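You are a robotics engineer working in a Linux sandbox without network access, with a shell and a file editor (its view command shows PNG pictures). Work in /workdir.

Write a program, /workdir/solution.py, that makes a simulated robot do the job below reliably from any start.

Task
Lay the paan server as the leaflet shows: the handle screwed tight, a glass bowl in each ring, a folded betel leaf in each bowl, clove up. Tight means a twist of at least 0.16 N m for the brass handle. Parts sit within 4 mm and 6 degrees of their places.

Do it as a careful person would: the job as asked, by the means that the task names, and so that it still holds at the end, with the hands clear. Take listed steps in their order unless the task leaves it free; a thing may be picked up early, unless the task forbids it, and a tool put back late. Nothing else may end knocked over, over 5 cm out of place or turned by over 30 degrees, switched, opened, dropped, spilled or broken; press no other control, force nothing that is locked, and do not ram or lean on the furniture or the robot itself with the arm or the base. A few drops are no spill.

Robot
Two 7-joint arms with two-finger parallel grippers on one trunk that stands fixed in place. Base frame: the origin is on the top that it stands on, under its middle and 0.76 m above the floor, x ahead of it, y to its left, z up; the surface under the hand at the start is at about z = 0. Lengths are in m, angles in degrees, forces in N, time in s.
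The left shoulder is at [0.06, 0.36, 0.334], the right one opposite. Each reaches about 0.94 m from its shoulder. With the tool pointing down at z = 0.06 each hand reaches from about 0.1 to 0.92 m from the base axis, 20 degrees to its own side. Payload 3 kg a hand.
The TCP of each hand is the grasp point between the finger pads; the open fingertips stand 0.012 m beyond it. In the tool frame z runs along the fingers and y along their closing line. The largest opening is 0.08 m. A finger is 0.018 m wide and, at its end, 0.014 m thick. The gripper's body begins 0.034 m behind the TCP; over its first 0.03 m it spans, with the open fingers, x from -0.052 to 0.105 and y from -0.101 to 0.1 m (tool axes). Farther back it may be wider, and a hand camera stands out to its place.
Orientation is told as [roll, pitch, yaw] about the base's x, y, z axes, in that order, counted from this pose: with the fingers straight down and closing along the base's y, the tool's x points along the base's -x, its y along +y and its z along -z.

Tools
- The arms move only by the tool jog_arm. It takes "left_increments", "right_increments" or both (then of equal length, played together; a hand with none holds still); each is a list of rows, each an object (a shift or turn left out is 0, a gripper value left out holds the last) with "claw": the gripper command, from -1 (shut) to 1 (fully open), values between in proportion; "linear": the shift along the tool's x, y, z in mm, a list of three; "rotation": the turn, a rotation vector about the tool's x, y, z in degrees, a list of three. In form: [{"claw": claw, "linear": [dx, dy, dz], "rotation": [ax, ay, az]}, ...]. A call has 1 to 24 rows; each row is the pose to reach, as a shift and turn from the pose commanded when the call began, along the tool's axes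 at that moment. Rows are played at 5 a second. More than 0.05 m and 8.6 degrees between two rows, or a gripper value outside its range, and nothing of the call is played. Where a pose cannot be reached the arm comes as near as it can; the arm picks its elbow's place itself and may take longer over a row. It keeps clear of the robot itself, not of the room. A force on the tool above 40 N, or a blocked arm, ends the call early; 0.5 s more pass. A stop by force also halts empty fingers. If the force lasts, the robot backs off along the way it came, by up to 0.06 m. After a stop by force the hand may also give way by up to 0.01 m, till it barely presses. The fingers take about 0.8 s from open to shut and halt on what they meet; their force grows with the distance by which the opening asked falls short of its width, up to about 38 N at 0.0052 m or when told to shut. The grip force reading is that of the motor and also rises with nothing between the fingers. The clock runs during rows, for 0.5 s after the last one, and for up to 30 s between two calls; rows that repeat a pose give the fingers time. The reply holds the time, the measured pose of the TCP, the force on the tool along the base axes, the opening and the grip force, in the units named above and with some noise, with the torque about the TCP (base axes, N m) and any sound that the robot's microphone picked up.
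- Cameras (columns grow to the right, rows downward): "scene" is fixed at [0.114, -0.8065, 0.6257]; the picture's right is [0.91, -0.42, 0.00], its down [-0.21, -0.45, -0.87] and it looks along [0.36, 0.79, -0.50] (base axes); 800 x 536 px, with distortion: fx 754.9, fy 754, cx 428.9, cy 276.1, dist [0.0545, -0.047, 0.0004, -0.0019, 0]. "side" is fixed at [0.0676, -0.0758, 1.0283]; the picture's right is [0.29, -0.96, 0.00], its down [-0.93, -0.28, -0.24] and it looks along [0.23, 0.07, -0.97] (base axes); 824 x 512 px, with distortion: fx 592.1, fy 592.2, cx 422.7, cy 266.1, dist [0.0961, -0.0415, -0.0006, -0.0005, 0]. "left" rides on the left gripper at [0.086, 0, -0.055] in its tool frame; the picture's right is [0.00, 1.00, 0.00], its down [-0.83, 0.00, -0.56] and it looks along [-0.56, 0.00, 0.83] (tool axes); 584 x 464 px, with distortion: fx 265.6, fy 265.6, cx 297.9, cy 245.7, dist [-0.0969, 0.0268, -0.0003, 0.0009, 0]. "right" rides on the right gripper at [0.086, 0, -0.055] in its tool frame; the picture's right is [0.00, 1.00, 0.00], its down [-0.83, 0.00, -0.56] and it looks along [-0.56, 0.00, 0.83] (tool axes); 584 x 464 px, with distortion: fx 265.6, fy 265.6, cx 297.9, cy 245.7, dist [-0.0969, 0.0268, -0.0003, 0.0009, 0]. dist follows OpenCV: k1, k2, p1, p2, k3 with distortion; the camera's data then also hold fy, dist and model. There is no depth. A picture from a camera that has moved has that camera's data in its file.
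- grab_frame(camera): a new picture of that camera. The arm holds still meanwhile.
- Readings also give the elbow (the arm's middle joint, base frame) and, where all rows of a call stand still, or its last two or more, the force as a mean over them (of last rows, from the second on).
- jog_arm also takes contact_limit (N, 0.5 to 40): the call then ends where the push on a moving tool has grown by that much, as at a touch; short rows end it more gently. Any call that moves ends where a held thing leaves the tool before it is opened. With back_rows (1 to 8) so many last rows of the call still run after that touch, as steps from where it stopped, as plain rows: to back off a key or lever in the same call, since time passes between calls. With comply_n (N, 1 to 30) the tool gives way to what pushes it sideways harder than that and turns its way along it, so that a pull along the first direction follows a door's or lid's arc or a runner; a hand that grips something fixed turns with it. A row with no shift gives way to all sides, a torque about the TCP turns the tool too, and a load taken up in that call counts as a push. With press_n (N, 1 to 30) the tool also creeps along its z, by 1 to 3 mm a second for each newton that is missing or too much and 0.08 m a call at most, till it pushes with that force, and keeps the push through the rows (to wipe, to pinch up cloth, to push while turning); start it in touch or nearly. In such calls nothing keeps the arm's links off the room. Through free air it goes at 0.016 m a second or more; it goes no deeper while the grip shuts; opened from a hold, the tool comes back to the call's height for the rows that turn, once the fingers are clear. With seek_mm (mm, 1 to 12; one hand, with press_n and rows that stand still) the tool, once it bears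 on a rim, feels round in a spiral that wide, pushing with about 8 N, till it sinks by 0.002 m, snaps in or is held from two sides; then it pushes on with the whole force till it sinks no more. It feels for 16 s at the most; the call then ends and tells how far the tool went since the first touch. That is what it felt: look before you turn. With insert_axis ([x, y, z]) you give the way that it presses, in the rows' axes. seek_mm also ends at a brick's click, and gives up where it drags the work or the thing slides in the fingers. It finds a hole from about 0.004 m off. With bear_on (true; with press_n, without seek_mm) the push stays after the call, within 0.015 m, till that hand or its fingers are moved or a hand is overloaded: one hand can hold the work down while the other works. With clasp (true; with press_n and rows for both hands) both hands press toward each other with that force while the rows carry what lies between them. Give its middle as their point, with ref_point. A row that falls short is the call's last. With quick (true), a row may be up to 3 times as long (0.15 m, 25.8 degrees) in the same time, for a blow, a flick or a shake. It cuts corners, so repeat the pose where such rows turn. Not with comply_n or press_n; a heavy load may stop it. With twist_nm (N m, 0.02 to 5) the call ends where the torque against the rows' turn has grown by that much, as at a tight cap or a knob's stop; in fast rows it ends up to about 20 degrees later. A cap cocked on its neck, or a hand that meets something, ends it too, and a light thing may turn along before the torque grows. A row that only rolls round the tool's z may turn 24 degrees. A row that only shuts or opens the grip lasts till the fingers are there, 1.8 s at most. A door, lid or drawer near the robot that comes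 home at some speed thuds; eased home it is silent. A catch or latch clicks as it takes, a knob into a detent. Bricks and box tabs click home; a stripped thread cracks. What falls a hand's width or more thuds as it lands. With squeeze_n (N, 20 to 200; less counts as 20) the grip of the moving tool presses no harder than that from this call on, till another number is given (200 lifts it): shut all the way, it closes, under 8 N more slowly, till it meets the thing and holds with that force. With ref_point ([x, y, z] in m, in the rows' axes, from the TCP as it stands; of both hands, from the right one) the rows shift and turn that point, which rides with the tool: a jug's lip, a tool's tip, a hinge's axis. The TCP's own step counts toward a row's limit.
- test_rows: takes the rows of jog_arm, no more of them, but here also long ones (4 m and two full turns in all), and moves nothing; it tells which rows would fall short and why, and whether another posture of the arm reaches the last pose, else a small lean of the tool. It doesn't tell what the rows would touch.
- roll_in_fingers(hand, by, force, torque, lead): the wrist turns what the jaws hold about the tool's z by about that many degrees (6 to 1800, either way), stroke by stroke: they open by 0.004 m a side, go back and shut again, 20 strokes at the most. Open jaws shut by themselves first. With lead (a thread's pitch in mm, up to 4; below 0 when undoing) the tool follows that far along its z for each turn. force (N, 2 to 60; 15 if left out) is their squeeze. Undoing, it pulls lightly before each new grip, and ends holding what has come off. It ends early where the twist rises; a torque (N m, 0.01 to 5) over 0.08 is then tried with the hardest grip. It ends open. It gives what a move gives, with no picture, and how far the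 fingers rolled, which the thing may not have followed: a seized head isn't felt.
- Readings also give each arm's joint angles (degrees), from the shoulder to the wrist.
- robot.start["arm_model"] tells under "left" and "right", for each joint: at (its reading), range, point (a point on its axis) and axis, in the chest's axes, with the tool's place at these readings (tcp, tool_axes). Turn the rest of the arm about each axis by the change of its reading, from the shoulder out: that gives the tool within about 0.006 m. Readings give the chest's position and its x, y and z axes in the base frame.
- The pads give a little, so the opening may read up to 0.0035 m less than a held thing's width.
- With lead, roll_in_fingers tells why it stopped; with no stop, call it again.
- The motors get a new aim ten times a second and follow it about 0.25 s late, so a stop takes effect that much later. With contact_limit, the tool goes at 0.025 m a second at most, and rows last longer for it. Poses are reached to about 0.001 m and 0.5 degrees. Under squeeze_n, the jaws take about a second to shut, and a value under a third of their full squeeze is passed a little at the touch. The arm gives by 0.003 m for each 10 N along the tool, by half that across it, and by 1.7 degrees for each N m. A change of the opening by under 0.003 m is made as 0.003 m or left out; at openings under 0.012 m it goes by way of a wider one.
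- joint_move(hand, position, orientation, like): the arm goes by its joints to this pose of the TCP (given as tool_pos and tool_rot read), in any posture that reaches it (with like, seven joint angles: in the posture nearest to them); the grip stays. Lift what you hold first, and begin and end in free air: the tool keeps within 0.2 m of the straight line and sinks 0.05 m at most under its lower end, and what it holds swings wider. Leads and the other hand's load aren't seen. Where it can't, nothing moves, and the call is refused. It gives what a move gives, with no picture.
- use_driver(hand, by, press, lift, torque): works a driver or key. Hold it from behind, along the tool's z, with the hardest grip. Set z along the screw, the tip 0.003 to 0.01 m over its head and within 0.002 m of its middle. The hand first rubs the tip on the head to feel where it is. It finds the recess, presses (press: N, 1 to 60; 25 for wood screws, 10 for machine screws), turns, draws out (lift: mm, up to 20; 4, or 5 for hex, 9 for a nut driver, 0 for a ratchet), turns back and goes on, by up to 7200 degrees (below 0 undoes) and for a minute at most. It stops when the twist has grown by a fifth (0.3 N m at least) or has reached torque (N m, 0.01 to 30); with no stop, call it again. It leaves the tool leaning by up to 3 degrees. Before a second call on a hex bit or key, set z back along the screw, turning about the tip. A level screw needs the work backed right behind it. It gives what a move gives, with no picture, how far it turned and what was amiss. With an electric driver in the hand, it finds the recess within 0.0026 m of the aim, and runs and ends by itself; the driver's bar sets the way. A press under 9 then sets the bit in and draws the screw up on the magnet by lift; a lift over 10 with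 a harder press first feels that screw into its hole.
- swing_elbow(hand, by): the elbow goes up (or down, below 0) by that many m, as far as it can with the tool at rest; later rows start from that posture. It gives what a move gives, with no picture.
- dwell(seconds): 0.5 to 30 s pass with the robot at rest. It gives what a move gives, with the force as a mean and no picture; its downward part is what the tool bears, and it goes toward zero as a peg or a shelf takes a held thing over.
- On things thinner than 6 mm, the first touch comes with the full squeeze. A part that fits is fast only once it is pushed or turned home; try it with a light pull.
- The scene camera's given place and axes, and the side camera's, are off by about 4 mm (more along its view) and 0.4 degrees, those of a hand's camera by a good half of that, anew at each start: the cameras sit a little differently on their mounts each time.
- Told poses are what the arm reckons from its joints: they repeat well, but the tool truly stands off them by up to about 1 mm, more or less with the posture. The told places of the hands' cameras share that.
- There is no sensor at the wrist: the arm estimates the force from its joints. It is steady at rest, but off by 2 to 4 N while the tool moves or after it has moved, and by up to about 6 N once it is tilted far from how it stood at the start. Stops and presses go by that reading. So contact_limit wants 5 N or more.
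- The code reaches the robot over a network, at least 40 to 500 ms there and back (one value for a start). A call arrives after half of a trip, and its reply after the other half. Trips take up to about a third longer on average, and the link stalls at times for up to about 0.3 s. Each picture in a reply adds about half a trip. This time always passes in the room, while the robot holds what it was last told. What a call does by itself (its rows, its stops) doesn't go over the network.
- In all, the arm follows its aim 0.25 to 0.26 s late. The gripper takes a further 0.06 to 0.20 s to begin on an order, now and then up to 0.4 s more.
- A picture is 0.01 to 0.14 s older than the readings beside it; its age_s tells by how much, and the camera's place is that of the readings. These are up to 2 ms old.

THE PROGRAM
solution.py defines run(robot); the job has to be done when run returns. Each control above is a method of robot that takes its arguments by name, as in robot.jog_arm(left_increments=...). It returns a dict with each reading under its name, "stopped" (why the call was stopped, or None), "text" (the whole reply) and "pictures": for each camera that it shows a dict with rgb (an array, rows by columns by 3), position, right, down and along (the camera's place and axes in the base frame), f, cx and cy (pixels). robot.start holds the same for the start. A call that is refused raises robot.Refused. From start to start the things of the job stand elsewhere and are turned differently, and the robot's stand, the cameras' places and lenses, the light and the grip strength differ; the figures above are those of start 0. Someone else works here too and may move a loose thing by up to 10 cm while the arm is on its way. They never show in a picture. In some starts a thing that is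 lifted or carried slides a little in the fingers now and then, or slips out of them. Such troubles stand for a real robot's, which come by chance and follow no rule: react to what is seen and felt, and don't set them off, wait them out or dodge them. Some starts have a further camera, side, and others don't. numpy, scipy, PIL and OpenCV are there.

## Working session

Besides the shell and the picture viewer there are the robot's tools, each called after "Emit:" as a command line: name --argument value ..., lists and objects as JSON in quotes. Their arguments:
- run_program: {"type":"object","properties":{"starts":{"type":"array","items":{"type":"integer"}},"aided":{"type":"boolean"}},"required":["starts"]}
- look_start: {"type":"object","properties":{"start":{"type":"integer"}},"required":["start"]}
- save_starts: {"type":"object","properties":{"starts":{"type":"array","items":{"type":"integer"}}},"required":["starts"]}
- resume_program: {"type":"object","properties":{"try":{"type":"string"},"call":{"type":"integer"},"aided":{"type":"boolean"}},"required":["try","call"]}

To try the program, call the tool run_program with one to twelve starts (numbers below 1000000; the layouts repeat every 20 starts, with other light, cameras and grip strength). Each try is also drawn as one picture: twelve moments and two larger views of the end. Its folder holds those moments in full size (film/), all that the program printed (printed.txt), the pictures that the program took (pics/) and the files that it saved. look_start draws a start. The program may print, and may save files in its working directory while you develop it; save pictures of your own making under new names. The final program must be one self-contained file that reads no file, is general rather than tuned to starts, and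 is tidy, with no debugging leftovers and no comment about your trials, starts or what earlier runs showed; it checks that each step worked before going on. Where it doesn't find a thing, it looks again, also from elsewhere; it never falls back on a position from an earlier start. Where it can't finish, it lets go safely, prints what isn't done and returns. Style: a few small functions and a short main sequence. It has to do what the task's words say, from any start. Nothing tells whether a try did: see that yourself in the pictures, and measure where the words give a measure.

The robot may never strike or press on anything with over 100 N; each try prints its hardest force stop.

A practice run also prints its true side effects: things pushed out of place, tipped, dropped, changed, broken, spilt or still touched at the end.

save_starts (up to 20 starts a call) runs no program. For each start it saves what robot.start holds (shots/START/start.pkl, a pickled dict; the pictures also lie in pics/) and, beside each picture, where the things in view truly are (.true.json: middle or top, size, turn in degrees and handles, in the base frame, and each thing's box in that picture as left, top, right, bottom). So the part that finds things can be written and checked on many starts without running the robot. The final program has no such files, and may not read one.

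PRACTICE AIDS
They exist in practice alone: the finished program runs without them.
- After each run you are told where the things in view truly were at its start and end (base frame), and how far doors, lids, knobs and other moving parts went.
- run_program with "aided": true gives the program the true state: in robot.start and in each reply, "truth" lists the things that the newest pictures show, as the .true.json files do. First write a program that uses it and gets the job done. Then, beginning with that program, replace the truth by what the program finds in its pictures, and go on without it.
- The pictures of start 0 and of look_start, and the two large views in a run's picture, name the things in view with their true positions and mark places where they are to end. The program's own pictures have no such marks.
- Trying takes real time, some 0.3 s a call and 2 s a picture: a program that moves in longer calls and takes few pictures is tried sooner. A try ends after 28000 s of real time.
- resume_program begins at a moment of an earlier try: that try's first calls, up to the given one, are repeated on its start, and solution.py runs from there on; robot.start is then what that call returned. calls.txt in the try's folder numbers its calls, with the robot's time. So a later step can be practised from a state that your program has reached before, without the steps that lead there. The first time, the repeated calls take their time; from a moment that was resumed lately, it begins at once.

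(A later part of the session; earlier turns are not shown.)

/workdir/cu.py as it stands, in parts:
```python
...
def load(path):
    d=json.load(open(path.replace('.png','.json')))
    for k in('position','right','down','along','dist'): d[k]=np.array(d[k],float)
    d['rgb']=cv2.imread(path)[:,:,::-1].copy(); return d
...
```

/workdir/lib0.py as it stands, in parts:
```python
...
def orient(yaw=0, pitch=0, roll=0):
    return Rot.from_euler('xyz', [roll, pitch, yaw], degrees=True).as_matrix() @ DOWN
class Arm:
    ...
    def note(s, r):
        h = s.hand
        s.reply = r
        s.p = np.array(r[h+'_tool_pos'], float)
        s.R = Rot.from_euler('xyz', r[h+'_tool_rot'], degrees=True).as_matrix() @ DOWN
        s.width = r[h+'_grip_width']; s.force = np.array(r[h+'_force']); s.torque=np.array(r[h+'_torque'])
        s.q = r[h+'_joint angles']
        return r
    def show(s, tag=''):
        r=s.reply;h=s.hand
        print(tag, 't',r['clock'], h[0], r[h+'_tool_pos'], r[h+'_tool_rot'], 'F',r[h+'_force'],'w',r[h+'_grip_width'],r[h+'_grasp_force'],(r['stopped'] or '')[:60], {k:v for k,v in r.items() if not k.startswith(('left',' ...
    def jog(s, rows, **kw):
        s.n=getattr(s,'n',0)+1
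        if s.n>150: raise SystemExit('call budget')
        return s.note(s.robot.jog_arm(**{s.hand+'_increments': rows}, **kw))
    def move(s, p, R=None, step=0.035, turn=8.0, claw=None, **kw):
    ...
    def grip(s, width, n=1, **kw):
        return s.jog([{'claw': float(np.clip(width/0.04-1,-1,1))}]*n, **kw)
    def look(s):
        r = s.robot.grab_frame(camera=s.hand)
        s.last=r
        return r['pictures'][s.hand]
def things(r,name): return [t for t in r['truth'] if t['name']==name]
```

View /workdir/v/a.png

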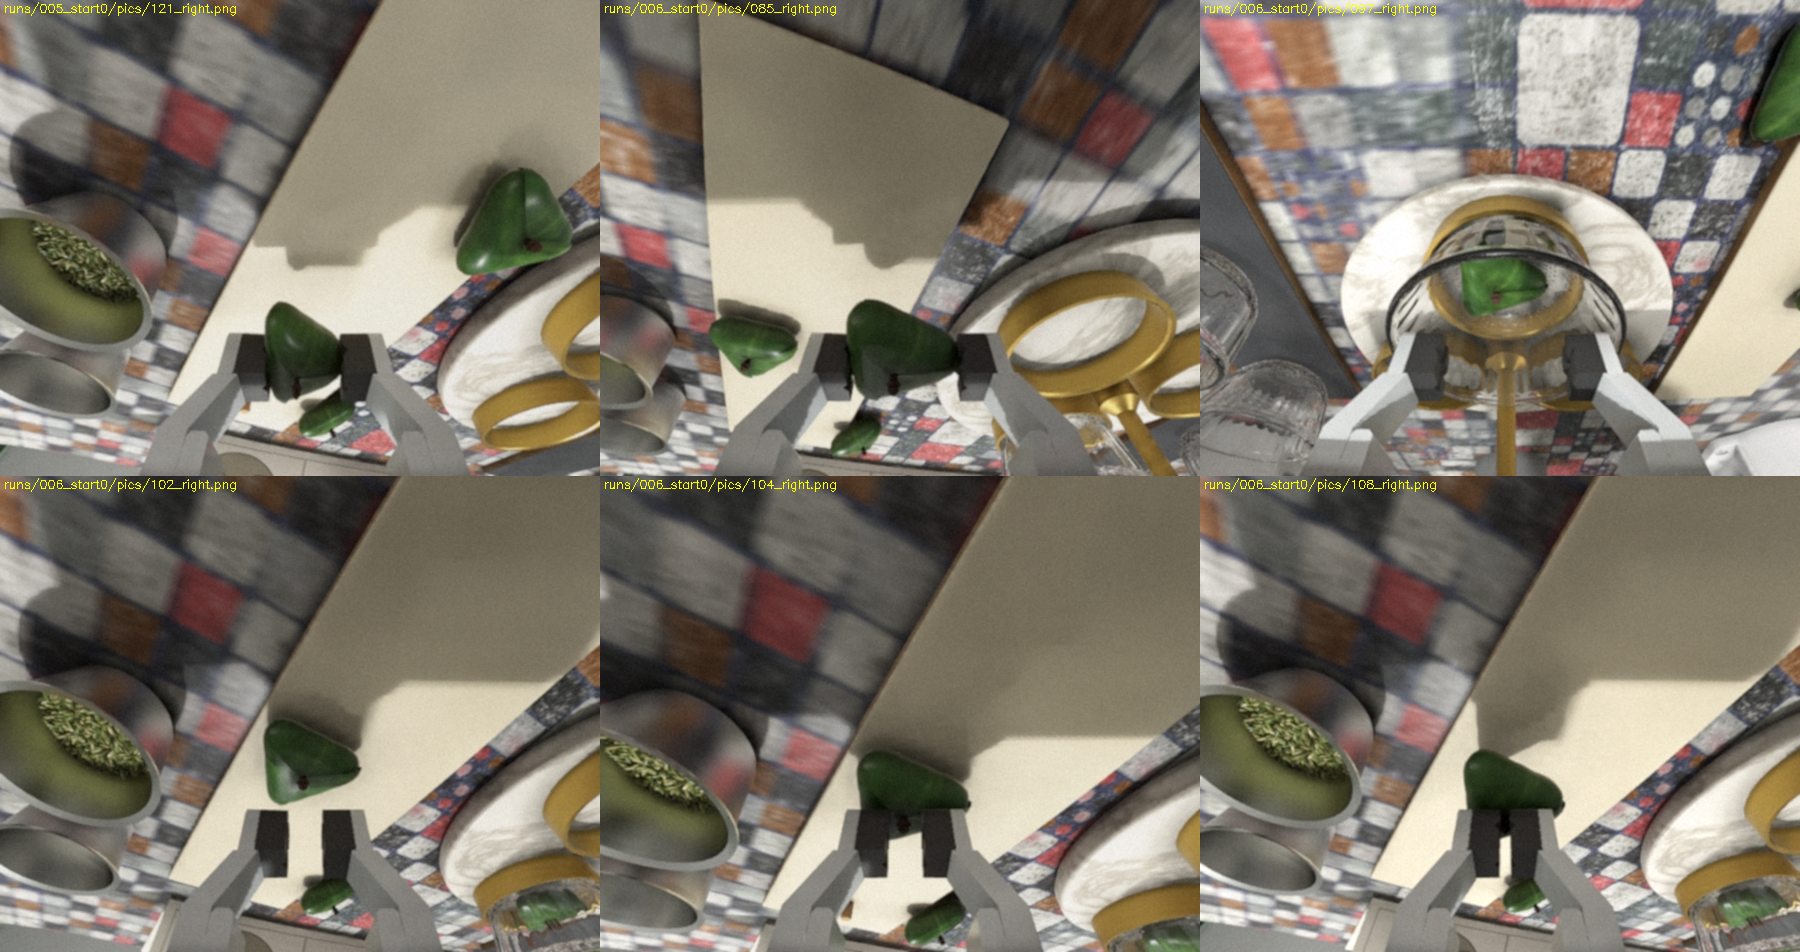

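```bash
cd /workdir; cat > ex5.py <<'E'
def tr(r,n='folded betel leaf'): print('   ',[(t['centre'],t['yaw'],t['tilt']) for t in things(r,n)])
def u(a): return np.array([np.cos(np.radians(a)),np.sin(np.radians(a)),0])
def run(robot):
    L,R=Arm(robot,'left'),Arm(robot,'right')
    S=np.array([0.305,0.005,0])
    R.move(S+[0,0,0.131],orient(60));R.grip(0);R.show()
    for k in range(14):
        R.jog([{'rotation':[0,0,2.0]}]*3);L.look()
        print(k,R.reply['right_tool_rot'][2],R.reply['right_torque'],R.reply['stopped'],things(L.last,'brass handle')[0]['yaw'],things(L.last,'paan server')[0]['yaw'],[l for l in R.reply['text'].split('\n') if not l.startswith(('left','right','chest','clock'))])
    R.grip(0.05);R.show();print(R.reply['right_torque']);L.look();tr(L.last,'brass handle');tr(L.last,'paan server')
    R.move(S+[0,0,0.2])
    for rows in ([{'linear':[0,0,-50]},{'linear':[-900,0,-50]}],[{'rotation':[0,0,170]},{'rotation':[0,0,300]}],[{'linear':[0,0,-50]}]):
        r=robot.test_rows(right_increments=rows);print({k:v for k,v in r.items() if k not in('truth','pictures')})
    F=np.array([0.344,-0.209,0])-0.004*u(120);O=orient(30)
    R.move(F+[0,0,0.19],O,claw=-0.7);R.move(F+[0,0,0.06],O);R.move(F+[0,0,0.039],O,step=0.005)
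    for w in (0.0055,0.005,0.0045,0.0045,0.004,0.004,0.004,0.0037,0.0037):
        R.grip(w,3);print(w,R.width,R.reply['right_grasp_force']);R.grip(0.012,2)
    R.move(F+[0,0,0.07],O,claw=0.3);F=np.array([0.344,-0.209,0]);R.move(F+[0,0,0.025],O,step=0.01)
    for w in (0.039,0.038,0.037,0.037,0.036,0.036):
        R.grip(w,3);print(w,R.width,R.reply['right_grasp_force'],R.reply['stopped']);R.grip(0.042,2);print(R.width,R.reply['right_grasp_force']);R.grip(0.052,2)
    R.move(F+[0,0,0.1],O)
E
cat lib0.py ex5.py > solution.py
```

```text
(no output)
```

Emit:
resume_program --try "runs/003_start0" --call 34 --aided true

```text
start 0: the program ran to its end; ended at 244 s after 78 calls; force stops 0; side effects: none; picture: runs/007_start0/film.png
truly, at the start (base frame, m): paan server middle [0.305, 0.005, 0.016], turned -90.0 degrees; glass serving bowl middle [0.237, 0.2, 0.035], turned -90.0 degrees; folded betel leaf middle [0.273, -0.147, 0.02], turned 110.0 degrees; glass serving bowl middle [0.355, 0.2, 0.035], turned -50.0 degrees; folded betel leaf middle [0.344, -0.209, 0.02], turned 120.0 degrees; glass serving bowl middle [0.473, 0.2, 0.035], turned -10.0 degrees; folded betel leaf middle [0.456, -0.121, 0.015], turned 156.0 degrees; brass handle middle [0.47, -0.188, 0.071], turned -90.0 degrees; lid middle [0.6, -0.43, 0.093], turned -102.0 degrees; honey jar middle [0.6, -0.43, 0.048], turned -102.0 degrees; steel cup of cardamom pods middle [0.415, -0.385, 0.02], turned -90.0 degrees; lid middle [0.56, -0.6, 0.059], turned -12.0 degrees; steel cup of rock sugar middle [0.47, -0.305, 0.02], turned -90.0 degrees; food box middle [0.56, -0.6, 0.03], turned -12.0 degrees; leaflet middle [0.649, -0.016, 0.133], turned -88.0 degrees;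 steel cup of fennel seeds middle [0.38, -0.3, 0.02], turned -90.0 degrees
truly, at the end (base frame, m): paan server middle [0.305, 0.005, 0.016], turned -90.0 degrees; glass serving bowl middle [0.237, 0.2, 0.035], turned -90.0 degrees; folded betel leaf middle [0.273, -0.147, 0.02], turned 110.0 degrees; glass serving bowl middle [0.355, 0.2, 0.035], turned -50.0 degrees; folded betel leaf middle [0.344, -0.209, 0.02], turned 120.0 degrees; glass serving bowl middle [0.473, 0.2, 0.035], turned -10.0 degrees; folded betel leaf middle [0.456, -0.121, 0.015], turned 156.0 degrees; brass handle middle [0.305, 0.005, 0.082], turned -90.0 degrees; leaf board middle [0.355, -0.188, 0.01], turned -90.0 degrees; steel cup of fennel seeds middle [0.38, -0.3, 0.02], turned -90.0 degrees; bowl board middle [0.355, 0.2, 0.004], turned -90.0 degrees; steel cup of rock sugar middle [0.47, -0.305, 0.02], turned -90.0 degrees; steel cup of cardamom pods middle [0.415, -0.385, 0.02], turned -90.0 degrees; leaflet middle [0.649, -0.016, 0.133], turned -88.0 degrees; fresh betel leaf middle [0.397, 0.366, 0.005], its own corners [[0.359, 0.405, 0.005], [0.345, 0.356, 0.006], [0.402, 0.34, 0.005], [0.416, 0.387, 0.004]], 100% lying open; fresh betel leaf middle [0.321, 0.405, 0.005], its own corners [[0.297, 0.348, 0.004], [0.355, 0.354, 0.005], [0.324, 0.47, 0.004], [0.321, 0.47, 0.004]], 100% lying open
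 -86.0 -90.0 []
2 54.5 [0.11, 0.03, 0.27] None -88.0 -90.0 []
3 52.5 [0.01, 0.12, 0.36] None -90.0 -90.0 []
4 50.7 [0.26, 0.14, 0.41] None -90.0 -90.0 []
5 48.4 [0.23, 0.16, 0.17] None -90.0 -90.0 []
6 46.7 [0.15, 0.15, 0.28] None -90.0 -90.0 []
7 44.8 [0.3, 0.28, 0.41] None -90.0 -90.0 []
8 42.7 [0.27, 0.04, 0.54] None -90.0 -90.0 []
9 41.0 [0.16, 0.17, 0.59] None -90.0 -90.0 []
10 38.8 [0.24, 0.27, 0.48] None -90.0 -90.0 []
11 36.4 [0.21, 0.3, 0.43] None -90.0 -90.0 []
12 34.5 [0.22, 0.31, 0.4] None -90.0 -90.0 []
13 32.4 [0.04, 0.24, 0.44] None -90.0 -90.0 []
 t 185.2 r [0.3055, 0.0051, 0.131] [-0.1, -0.1, 31.9] F [2.0, -1.2, 0.4] w 0.0502 0.1  
[0.06, 0.26, 0.07]
    [([0.305, 0.005, 0.082], -90.0, 0)]
    [([0.305, 0.005, 0.016], -90.0, 0)]
{'stopped': None, 'text': 'right hand would fall short: row 2 (row 2: the arm would meet the other arm; short by 0.877 m and 0.0 degrees; no clear posture reaches the last pose from here)', 'right hand would fall short': 'row 2 (row 2: the arm would meet the other arm; short by 0.877 m and 0.0 degrees; no clear posture reaches the last pose from here)'}
{'stopped': None, 'text': 'right hand would fall short: row 1, 2 (row 1: the arm would meet the other arm; short by 0.0 m and 109.0 degrees; another posture of the arm reaches the last pose)', 'right hand would fall short': 'row 1, 2 (row 1: the arm would meet the other arm; short by 0.0 m and 109.0 degrees; another posture of the arm reaches the last pose)'}
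{'stopped': None, 'text': 'every row is in reach', 'every row is in reach': ''}
0.0055 0.0065 0.1
0.005 0.005 0.7
0.0045 0.0047 2.0
0.0045 0.004 34.7
0.004 0.0025 32.9
0.004 0.0043 4.3
0.004 0.0043 1.1
0.0037 0.004 4.7
0.0037 0.004 4.1
0.039 0.0378 2.0 stopped in row 3 (right hand): the held thing left the tool; the commanded pose is now the measured one
0.0418 0.0
0.038 0.0375 2.2 stopped in row 3 (right hand): the held thing left the tool; the commanded pose is now the measured one
0.0425 0.0
0.037 0.035 4.1 stopped in row 2 (right hand): the held thing left the tool; the commanded pose is now the measured one
0.0418 0.1
0.037 0.0363 2.2 stopped in row 2 (right hand): the held thing left the tool; the commanded pose is now the measured one
0.0425 0.0
0.036 0.0344 6.1 stopped in row 2 (right hand): the held thing left the tool; the commanded pose is now the measured one
0.0422 0.0
0.036 0.035 4.9 stopped in row 2 (right hand): the held thing left the tool; the commanded pose is now the measured one
0.0418 0.1
```

```bash
cd /workdir; head -3 runs/007_start0/printed.txt; sed -n 26,34p runs/003_start0/calls.txt; cat > ex6.py <<'E'
def run(robot):
    L,R=Arm(robot,'left'),Arm(robot,'right')
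    for t in (0.05,0.05,0.1,0.1,0.16,0.16,0.22,0.22,0.28,0.28,0.34,0.45):
        r=R.note(robot.roll_in_fingers(hand='right',by=600 if t<0.2 else 90,torque=t,lead=1.25,force=20));L.look()
        print(t,r['clock'],r['stopped'],r['fingers rolled'],r['strokes'],things(L.last,'paan server')[0]['yaw'],things(L.last,'brass handle')[0]['yaw'],things(L.last,'brass handle')[0]['foot_top_z'],[l for l in R.reply['text'].split('\n') if not l.startswith(('left','right','chest','clock','fingers r','strokes'))])
E
cat lib0.py ex6.py > solution.py
```

```text
 t 163.9 r [0.3054, 0.0049, 0.131] [0.2, 0.2, 60.1] F [0.1, 0.1, 1.2] w 0.0273 38.0  
0 58.5 [-0.05, -0.02, 0.2] None -84.0 -90.0 []
1 56.4 [-0.05, -0.07, 0.26] None -86.0 -90.0 []
26 39.6 s grab_frame
27 41.7 s jog_arm
28 41.8 s grab_frame
29 42.0 s grab_frame
30 102.3 s roll_in_fingers
31 102.4 s grab_frame
32 149.1 s roll_in_fingers
33 149.2 s grab_frame
34 162.1 s roll_in_fingers
```

Emit:
resume_program --try "runs/003_start0" --call 30 --aided true

```text
start 0: the program ran to its end; ended at 323 s after 24 calls; force stops 0; side effects: none; picture: runs/008_start0/film.png
truly, at the start (base frame, m): paan server middle [0.305, 0.005, 0.016], turned -90.0 degrees; glass serving bowl middle [0.237, 0.2, 0.035], turned -90.0 degrees; folded betel leaf middle [0.273, -0.147, 0.02], turned 110.0 degrees; glass serving bowl middle [0.355, 0.2, 0.035], turned -50.0 degrees; folded betel leaf middle [0.344, -0.209, 0.02], turned 120.0 degrees; glass serving bowl middle [0.473, 0.2, 0.035], turned -10.0 degrees; folded betel leaf middle [0.456, -0.121, 0.015], turned 156.0 degrees; brass handle middle [0.47, -0.188, 0.071], turned -90.0 degrees; lid middle [0.6, -0.43, 0.093], turned -102.0 degrees; honey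 jar middle [0.6, -0.43, 0.048], turned -102.0 degrees; steel cup of cardamom pods middle [0.415, -0.385, 0.02], turned -90.0 degrees; lid middle [0.56, -0.6, 0.059], turned -12.0 degrees; steel cup of rock sugar middle [0.47, -0.305, 0.02], turned -90.0 degrees; food box middle [0.56, -0.6, 0.03], turned -12.0 degrees; leaflet middle [0.649, -0.016, 0.133], turned -88.0 degrees; steel cup of fennel seeds middle [0.38, -0.3, 0.02], turned -90.0 degrees
truly, at the end (base frame, m): paan server middle [0.305, 0.005, 0.016], turned -90.0 degrees; glass serving bowl middle [0.237, 0.2, 0.035], turned -90.0 degrees; folded betel leaf middle [0.273, -0.147, 0.02], turned 110.0 degrees; glass serving bowl middle [0.355, 0.2, 0.035], turned -50.0 degrees; folded betel leaf middle [0.344, -0.209, 0.02], turned 120.0 degrees; glass serving bowl middle [0.473, 0.2, 0.035], turned -10.0 degrees; folded betel leaf middle [0.456, -0.121, 0.015], turned 156.0 degrees; brass handle middle [0.305, 0.005, 0.082], turned -90.0 degrees; bowl board middle [0.355, 0.2, 0.004], turned -90.0 degrees; leaf board middle [0.355, -0.188, 0.01], turned -90.0 degrees; leaflet middle [0.649, -0.016, 0.133], turned -88.0 degrees; fresh betel leaf middle [0.397, 0.366, 0.005], its own corners [[0.359, 0.405, 0.005], [0.345, 0.356, 0.006], [0.402, 0.34, 0.005], [0.416, 0.387, 0.004]], 100% lying open; fresh betel leaf middle [0.321, 0.405, 0.005], its own corners [[0.297, 0.348, 0.004], [0.355, 0.354, 0.005], [0.324, 0.47, 0.004], [0.321, 0.47, 0.004]], 100% lying open; steel thali middle [0.37, 0.41, 0.012], turned -90.0 degrees; steel cup of fennel seeds middle [0.38, -0.3, 0.02], turned -90.0 degrees; steel tumbler middle [0.615, 0.365, 0.049], turned -90.0 degrees
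0.05 176.9 None 422.0 9 -90.0 -12.0 [0.019, 0.144] []
0.05 192.5 the twist at the wrist rose to the torque asked for 42.0 2 -90.0 -66.0 [0.019, 0.144] ['stopped: the twist at the wrist rose to the torque asked for']
0.1 205.2 the twist at the wrist rose to the torque asked for 2.0 2 -90.0 -74.0 [0.019, 0.144] ['stopped: the twist at the wrist rose to the torque asked for']
0.1 217.1 the twist at the wrist rose to the torque asked for 0.0 2 -90.0 -76.0 [0.019, 0.144] ['stopped: the twist at the wrist rose to the torque asked for']
0.16 229.3 the twist at the wrist rose to the torque asked for 2.0 2 -90.0 -77.0 [0.019, 0.144] ['stopped: the twist at the wrist rose to the torque asked for']
0.16 241.2 the twist at the wrist rose to the torque asked for 0.0 2 -90.0 -78.0 [0.019, 0.144] ['stopped: the twist at the wrist rose to the torque asked for']
0.22 253.9 the twist at the wrist rose to the torque asked for 2.0 2 -90.0 -81.0 [0.019, 0.144] ['stopped: the twist at the wrist rose to the torque asked for']
0.22 266.5 the twist at the wrist rose to the torque asked for 2.0 2 -90.0 -84.0 [0.019, 0.144] ['stopped: the twist at the wrist rose to the torque asked for']
0.28 279.3 the twist at the wrist rose to the torque asked for 2.0 2 -90.0 -90.0 [0.019, 0.144] ['stopped: the twist at the wrist rose to the torque asked for']
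0.28 291.4 the twist at the wrist rose to the torque asked for 1.0 2 -90.0 -90.0 [0.019, 0.144] ['stopped: the twist at the wrist rose to the torque asked for']
0.34 304.9 the twist at the wrist rose to the torque asked for 17.0 2 -90.0 -90.0 [0.019, 0.144] ['stopped: the twist at the wrist rose to the torque asked for']
0.45 322.2 None 90.0 2 -90.0 -90.0 [0.019, 0.144] []
```

```bash
mkdir -p /workdir/src; cd /workdir/src; cat > a_geo.py <<'E'
"""Lay the paan server: screw on the handle, seat three bowls, put a leaf in each.

Lengths are in m and angles in degrees. A pose is a 4 x 4 matrix in the base frame;
a part's own frame has its origin under its middle and z along its upright axis.
"""
import itertools
from collections import namedtuple

import cv2
import numpy as np
from scipy import ndimage
from scipy.optimize import least_squares, minimize
from scipy.spatial.transform import Rotation

# Sizes of the things.
BOARD_TOP = 0.008
PLATE_RADIUS, PLATE_TOP = 0.112, 0.016
RING_SPREAD, RING_INNER, RING_OUTER, RING_TOP = 0.062, 0.0385, 0.042, 0.032
STUD_TOP, THREAD_TOP, HANDLE_SEAT, THREAD_PITCH = 0.032, 0.024, 0.019, 1.25
HANDLE_LENGTH, KNOB_RADIUS, KNOB_MIDDLE = 0.125, 0.014, 0.113
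BOWL_RADIUS, BOWL_HEIGHT, BOWL_SLANT = 0.048, 0.054, 12.5
CUP_RADIUS, CUP_HEIGHT = 0.036, 0.04
LEAF_RADIUS, LEAF_WAIST, LEAF_TOP, CLOVE_TOP = 0.025, 0.008, 0.018, 0.025

# The hand: its axes when it points down, and its camera in the tool frame.
DOWN = np.diag([-1.0, 1.0, -1.0])
CAMERA_AT = np.array([0.086, 0.0, -0.055])
CAMERA_ALONG = np.array([-0.563, 0.0, 0.826])


class Setback(Exception):
    """A step did not work; the scene has to be looked at again."""


# ---------------------------------------------------------------- geometry

def turn(yaw=0.0, pitch=0.0, roll=0.0):
    return Rotation.from_euler("xyz", [roll, pitch, yaw], degrees=True).as_matrix()


def frame(place=(0, 0, 0), axes=np.eye(3)):
    pose = np.eye(4)
    pose[:3, :3], pose[:3, 3] = axes, place
    return pose


def tool(place, yaw=0.0, pitch=0.0, roll=0.0):
    return frame(place, turn(yaw, pitch, roll) @ DOWN)


def nudge(values):
    """The small motion given by a shift in mm and a rotation vector."""
    values = np.asarray(values, float)
    return frame(values[:3] / 1000, cv2.Rodrigues(np.radians(values[3:]))[0])


def inverse(pose):
    return np.linalg.inv(pose)


def carried(pose, points):
    return np.asarray(points) @ pose[:3, :3].T + pose[:3, 3]


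def raised(pose, by):
    return frame(pose[:3, 3] + [0, 0, by], pose[:3, :3])


def at_least(pose, height):
    return raised(pose, max(0.0, height - pose[2, 3]))


def wrap(angle, period=360):
    return (angle + period / 2) % period - period / 2


def bearing(vector):
    return np.degrees(np.arctan2(vector[1], vector[0]))


def tilt(pose):
    return np.degrees(np.arccos(np.clip(pose[2, 2], -1, 1)))


def apart(a, b):
    """The level distance between two poses."""
    return np.linalg.norm(a[:2, 3] - b[:2, 3])


def gap(a, b):
    """The distance and the angle between two poses."""
    cosine = (np.trace(a[:3, :3].T @ b[:3, :3]) - 1) / 2
    return np.linalg.norm(a[:3, 3] - b[:3, 3]), np.degrees(np.arccos(np.clip(cosine, -1, 1)))


def close(a, b, distance, angle):
    return bool(np.all(np.array(gap(a, b)) <= [distance, angle]))


def circle(radius, height=0.0, count=24):
    angles = np.arange(count) * 2 * np.pi / count
    return np.c_[radius * np.cos(angles), radius * np.sin(angles), np.full(count, height)]


def block(xs, ys, zs, step=0.012):
    """Points over the faces of a box."""
    sides = [np.linspace(a, b, int(abs(b - a) / step) + 2) for a, b in (xs, ys, zs)]
    points = np.array(list(itertools.product(*sides)))
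    ends = np.array([xs, ys, zs]).T
    return points[(np.isclose(points, ends[0]) | np.isclose(points, ends[1])).any(1)]


def ring_seats(server):
    """The three places of the bowls, with x pointing away from the handle."""
    seat = frame([RING_SPREAD, 0, PLATE_TOP])
    return [server @ frame(axes=turn(yaw)) @ seat for yaw in (0, 120, 240)]


def aimed(point, distance, yaw, pitch):
    """The tool pose whose camera looks at a point from that far away."""
    axes = turn(yaw, pitch) @ DOWN
    return frame(point - axes @ (CAMERA_AT + distance * CAMERA_ALONG), axes)


E
cat > c_arm.py <<'E'
# ---------------------------------------------------------------- the arms

class Arm:
    """One arm with its gripper and camera."""

    MAX_CALLS = 700

    def __init__(self, robot, hand):
        self.robot, self.hand, self.calls = robot, hand, 0
        self.side = 1 if hand == "left" else -1
        self.shoulder = np.add(robot.start["chest position"],
                               robot.start["arm_model"][hand]["point"][0])
        self.rest = tool([0.34, 0.62 * self.side, 0.36], 20 * self.side)
        self.mount = np.eye(4)
        self.read(robot.start)

    def read(self, reply):
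        roll, pitch, yaw = reply[self.hand + "_tool_rot"]
        self.pose = tool(reply[self.hand + "_tool_pos"], yaw, pitch, roll)
        self.opening = reply[self.hand + "_grip_width"]
        self.squeeze = reply[self.hand + "_grasp_force"]
        self.joints = reply[self.hand + "_joint angles"]

    def call(self, name, **arguments):
        self.calls += 1
        if self.calls > self.MAX_CALLS:
            raise TimeoutError("the job takes too many moves")
        reply = getattr(self.robot, name)(**arguments)
        self.read(reply)
        return reply

    def look(self):
        picture = self.robot.grab_frame(camera=self.hand)["pictures"][self.hand]
        return View(picture, self)

    def polar(self, pose):
        """Bearing, radius and height about the shoulder, and the wrist's turn from mid range."""
        offset = pose[:2, 3] - self.shoulder[:2]
        twist = wrap(bearing(pose[:, 1]) - 90 - bearing(offset) + 45 * self.side)
        return np.array([bearing(offset), np.linalg.norm(offset), pose[2, 3], twist])

    def strain(self, pose):
        """0 for a pose well within the arm's reach, 1 at its limit."""
        along = pose[:3, 2]
        flange = pose[:3, 3] - 0.207 * along - self.shoulder
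        axial = flange @ along
        stretch = np.hypot(np.linalg.norm(flange - axial * along) - 0.088, axial)
        twist = abs(self.polar(pose)[3])
        return max(0.0, (0.29 - stretch) / 0.06, (stretch - 0.63) / 0.07, (twist - 125) / 30)

    def path(self, poses, step=0.035, angle=7.0):
        """Short steps through the poses, round the shoulder and within the wrist's range."""
        steps = []
        for a, b in zip(poses, poses[1:]):
            first, change = self.polar(a), self.polar(b) - self.polar(a)
            swing = change[0] + change[3]
            lean = Rotation.from_matrix((turn(swing) @ a[:3, :3]).T @ b[:3, :3]).as_rotvec()
            arc = np.radians(change[0]) * (first[1] + max(change[1], 0))
            count = int(max(np.linalg.norm([arc, change[1], change[2]]) / step,
                            (abs(swing) + np.degrees(np.linalg.norm(lean))) / angle) + 0.999)
            for part in np.arange(1, count + 1) / max(count, 1):
                around, radius, height, _ = first + part * change
                place = turn(around) @ [radius, 0, height] + self.shoulder * [1, 1, 0]
                axes = turn(part * swing) @ a[:3, :3] @ cv2.Rodrigues(part * lean)[0]
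                steps.append(frame(place, axes))
        return steps

    def rows(self, poses, opening=None):
        rows = []
        for pose in poses:
            step = inverse(self.pose) @ pose
            rotation = Rotation.from_matrix(step[:3, :3]).as_rotvec(degrees=True)
            rows.append({"linear": (1000 * step[:3, 3]).tolist(), "rotation": rotation.tolist()})
            if opening is not None:
                rows[-1]["claw"] = float(np.clip(opening / 0.04 - 1, -1, 1))
        return {self.hand + "_increments": rows}

    def reaches(self, *poses):
        steps = self.path([self.pose, *poses], 0.15, 45)
        if len(steps) > 24:
            steps = self.path([self.pose, *poses], 0.4, 100)[:24]
        try:
            return not steps or "short" not in self.robot.test_rows(**self.rows(steps))["text"]
        except self.robot.Refused:
            return False

    def move(self, *poses, step=0.035, opening=None):
        """Go through the poses; not to arrive is a setback."""
        steps = self.path([self.pose, *poses], step) or [poses[-1]]
        for start in range(0, len(steps), 24):
            stretch = steps[start:start + 24]
            stopped = self.call("jog_arm", **self.rows(stretch, opening))["stopped"]
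            if stopped or not close(self.pose, stretch[-1], 0.012, 5):
                raise Setback(f"the {self.hand} hand did not get there ({stopped})")
        if not close(self.pose, poses[-1], 0.002, 1):
            self.call("jog_arm", **self.rows(poses[-1:]))

    def feel(self, pose, limit=6.0, step=0.004):
        """Go slowly toward a pose nearby; True if something was touched on the way."""
        steps = self.path([self.pose, pose], max(step, gap(self.pose, pose)[0] / 22))[:24]
        return bool(steps and self.call("jog_arm", contact_limit=limit, **self.rows(steps))["stopped"])

    def grip(self, opening):
        self.call("jog_arm", **{self.hand + "_increments": [{"claw": opening / 0.04 - 1}]})


E
cat > dev.py <<'E'


# ---- dev only
import pickle as _pk, time as _time
_LOG=[]
class _Spy:
    def __init__(s,r): s.r=r; s.start=r.start; s.Refused=r.Refused; s.n=0; s.last=dict(r.start); s.truth=r.start.get('truth'); s.t0=_time.time()
    def __getattr__(s,name):
        f=getattr(s.r,name)
        def g(**kw):
            s.n+=1
            if s.n>700: raise SystemExit('dev call budget')
            r=f(**kw)
            if name=='grab_frame':
                import traceback
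                h=kw['camera']; s.truth=r.get('truth')
                _LOG.append(dict(hand=h,call=s.n,clock=s.last['clock'],truth=r.get('truth'),pos=s.last.get(h+'_tool_pos'),rot=s.last.get(h+'_tool_rot'),opening=s.last.get(h+'_grip_width'),
                    tag=getattr(_Spy,'tag',None),stack=[x.name for x in traceback.extract_stack()[-7:-1]],cam={k:v for k,v in r['pictures'][h].items() if k!='rgb'}))
                _pk.dump(_LOG,open('views.pkl','wb'))
            elif name=='test_rows':
                if 'short' in r['text']: print('   test:',r['text'][:230])
            else:
                s.last=r
                extra=[l for l in r['text'].split('\n') if not l.startswith(('left_','right_','chest','clock','strokes','left joints','right joints')) and 'changed by as much' not in l]
                if extra: print('   call',s.n,'t',r['clock'],str(extra)[:230])
            return r
        return g
_run=run
def run(robot):
    global _SPY
    _SPY=_Spy(robot); _run(_SPY)
E
cat > collect.py <<'E'
class View:
    def __init__(s,p,a): pass
def things(n): return [t for t in _SPY.start['truth'] if t['name']==n]
def go(a,T,opening=None):
    h=max(0.2,a.pose[2,3],T[2,3]); a.move(at_least(a.pose,h),at_least(T,h),T,opening=opening)
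def run(robot):
    L,R=Arm(robot,'left'),Arm(robot,'right')
    def shot(a,T,tag,opening=None):
        h=max(0.2,a.pose[2,3],T[2,3])
        if not a.reaches(at_least(a.pose,h),at_least(T,h),T): print('skip',tag,a.hand,round(a.strain(T),2),a.polar(T).round(2)); return
        try: go(a,T,opening)
        except Setback as e: print('SETBACK',tag,e,a.joints)
        _Spy.tag=tag; a.look()
    S=np.array(things('paan server')[0]['centre']);H=np.array(things('brass handle')[0]['centre']) if things('brass handle') else None
    for a in (L,R): a.move(at_least(a.pose,0.33))
    for a in sorted((L,R),key=lambda a:a.side*a.pose[1,3]): go(a,tool([0.38,0.03+0.18*a.side,0.33],0,34))
    truth={}
    for a in (L,R):
        _Spy.tag='over';a.look()
        for t in _SPY.truth+robot.start['truth']: truth[t['name'],tuple(t.get('centre',()))]=t
    allof=lambda n:[t for t in truth.values() if t['name']==n]
    H=np.array(allof('brass handle')[0]['centre'])
    go(R,R.rest)
    leaves=allof('folded betel leaf');bowls=allof('glass serving bowl')
    for a in (L,R):
        b=bearing(S-a.shoulder)
        for d in (70,0,-70):
            T=min((aimed(S+[0,0,0.01],0.24,b+d*a.side,p) for p in (10,20,0,30)),key=a.strain); shot(a,T,'cal',0.08)
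        for t in leaves:
            F=np.array(t['centre'])
            if (a is R)!=(np.linalg.norm((F-R.shoulder)[:2])>0.37): continue
            b=bearing(F-a.shoulder)
            def ok(T):
                q=carried(inverse(T),H*[1,1,0]+[0,0,0.13]); return T[2,3]>0.15 or np.hypot(q[0],q[1])>0.13 or (q[0]<-0.075)
            for d in (45,-45):
                c=[T for T in (aimed(F,D,b+d*a.side,p) for D in(0.17,0.24) for p in (5,15,-5)) if ok(T)]
                shot(a,min(c,key=lambda T:max(0.6,a.strain(T))),'leaf',0.08)
            c=[T for T in (tool(F+[0,0,0.04],t['yaw']+30+60*k,-12) for k in range(6)) if ok(T) and a.strain(T)<1 and F[0]<S[0]+0.1]
            if c: shot(a,min(c,key=lambda T:gap(T,a.pose)[1]),'leafhover',0.054)
        for t in bowls:
            B=np.array(t['centre'])*[1,1,0]
            if (a is L)!=(np.linalg.norm((B-L.shoulder)[:2])>0.36): continue
            y=np.random.uniform(-30,10)
            shot(a,frame(B,turn(y))@tool([0,-0.044,0.097],0,0,12.5),'bowlhover',0.03)
        if a is L: go(L,L.rest)
    shot(R,tool(H*[1,1,0]+[0,0,0.165],0),'handlehover',0.06)
    print('joints',L.joints,R.joints)
E
cat a_geo.py c_arm.py collect.py dev.py > ../solution.py; cd ..; python3 - <<'E'
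import pickle,solution as s,numpy as np
class R: start=pickle.load(open('shots/0/start.pkl','rb'))
a=s.Arm(R,'left');b=s.Arm(R,'right')
print(a.polar(a.pose),b.polar(b.pose),a.strain(s.tool([0.355,0.2,0.09])))
g=s.tool([0.3,-0.1,0.1],170,-12,5)
p=a.path([a.pose,g]);print(len(p),s.gap(p[-1],g),np.max([s.gap(x,y) for x,y in zip(p,p[1:])],0))
E
```

```text
[-29.89193383   0.57026397   0.3497      74.89193383] [ -7.34963906   0.46824712   0.2482     -37.65036094] 0.6604857815827231
29 (np.float64(2.7755575615628914e-17), np.float64(1.2074182697257333e-06)) [0.01417204 6.54882581]
```

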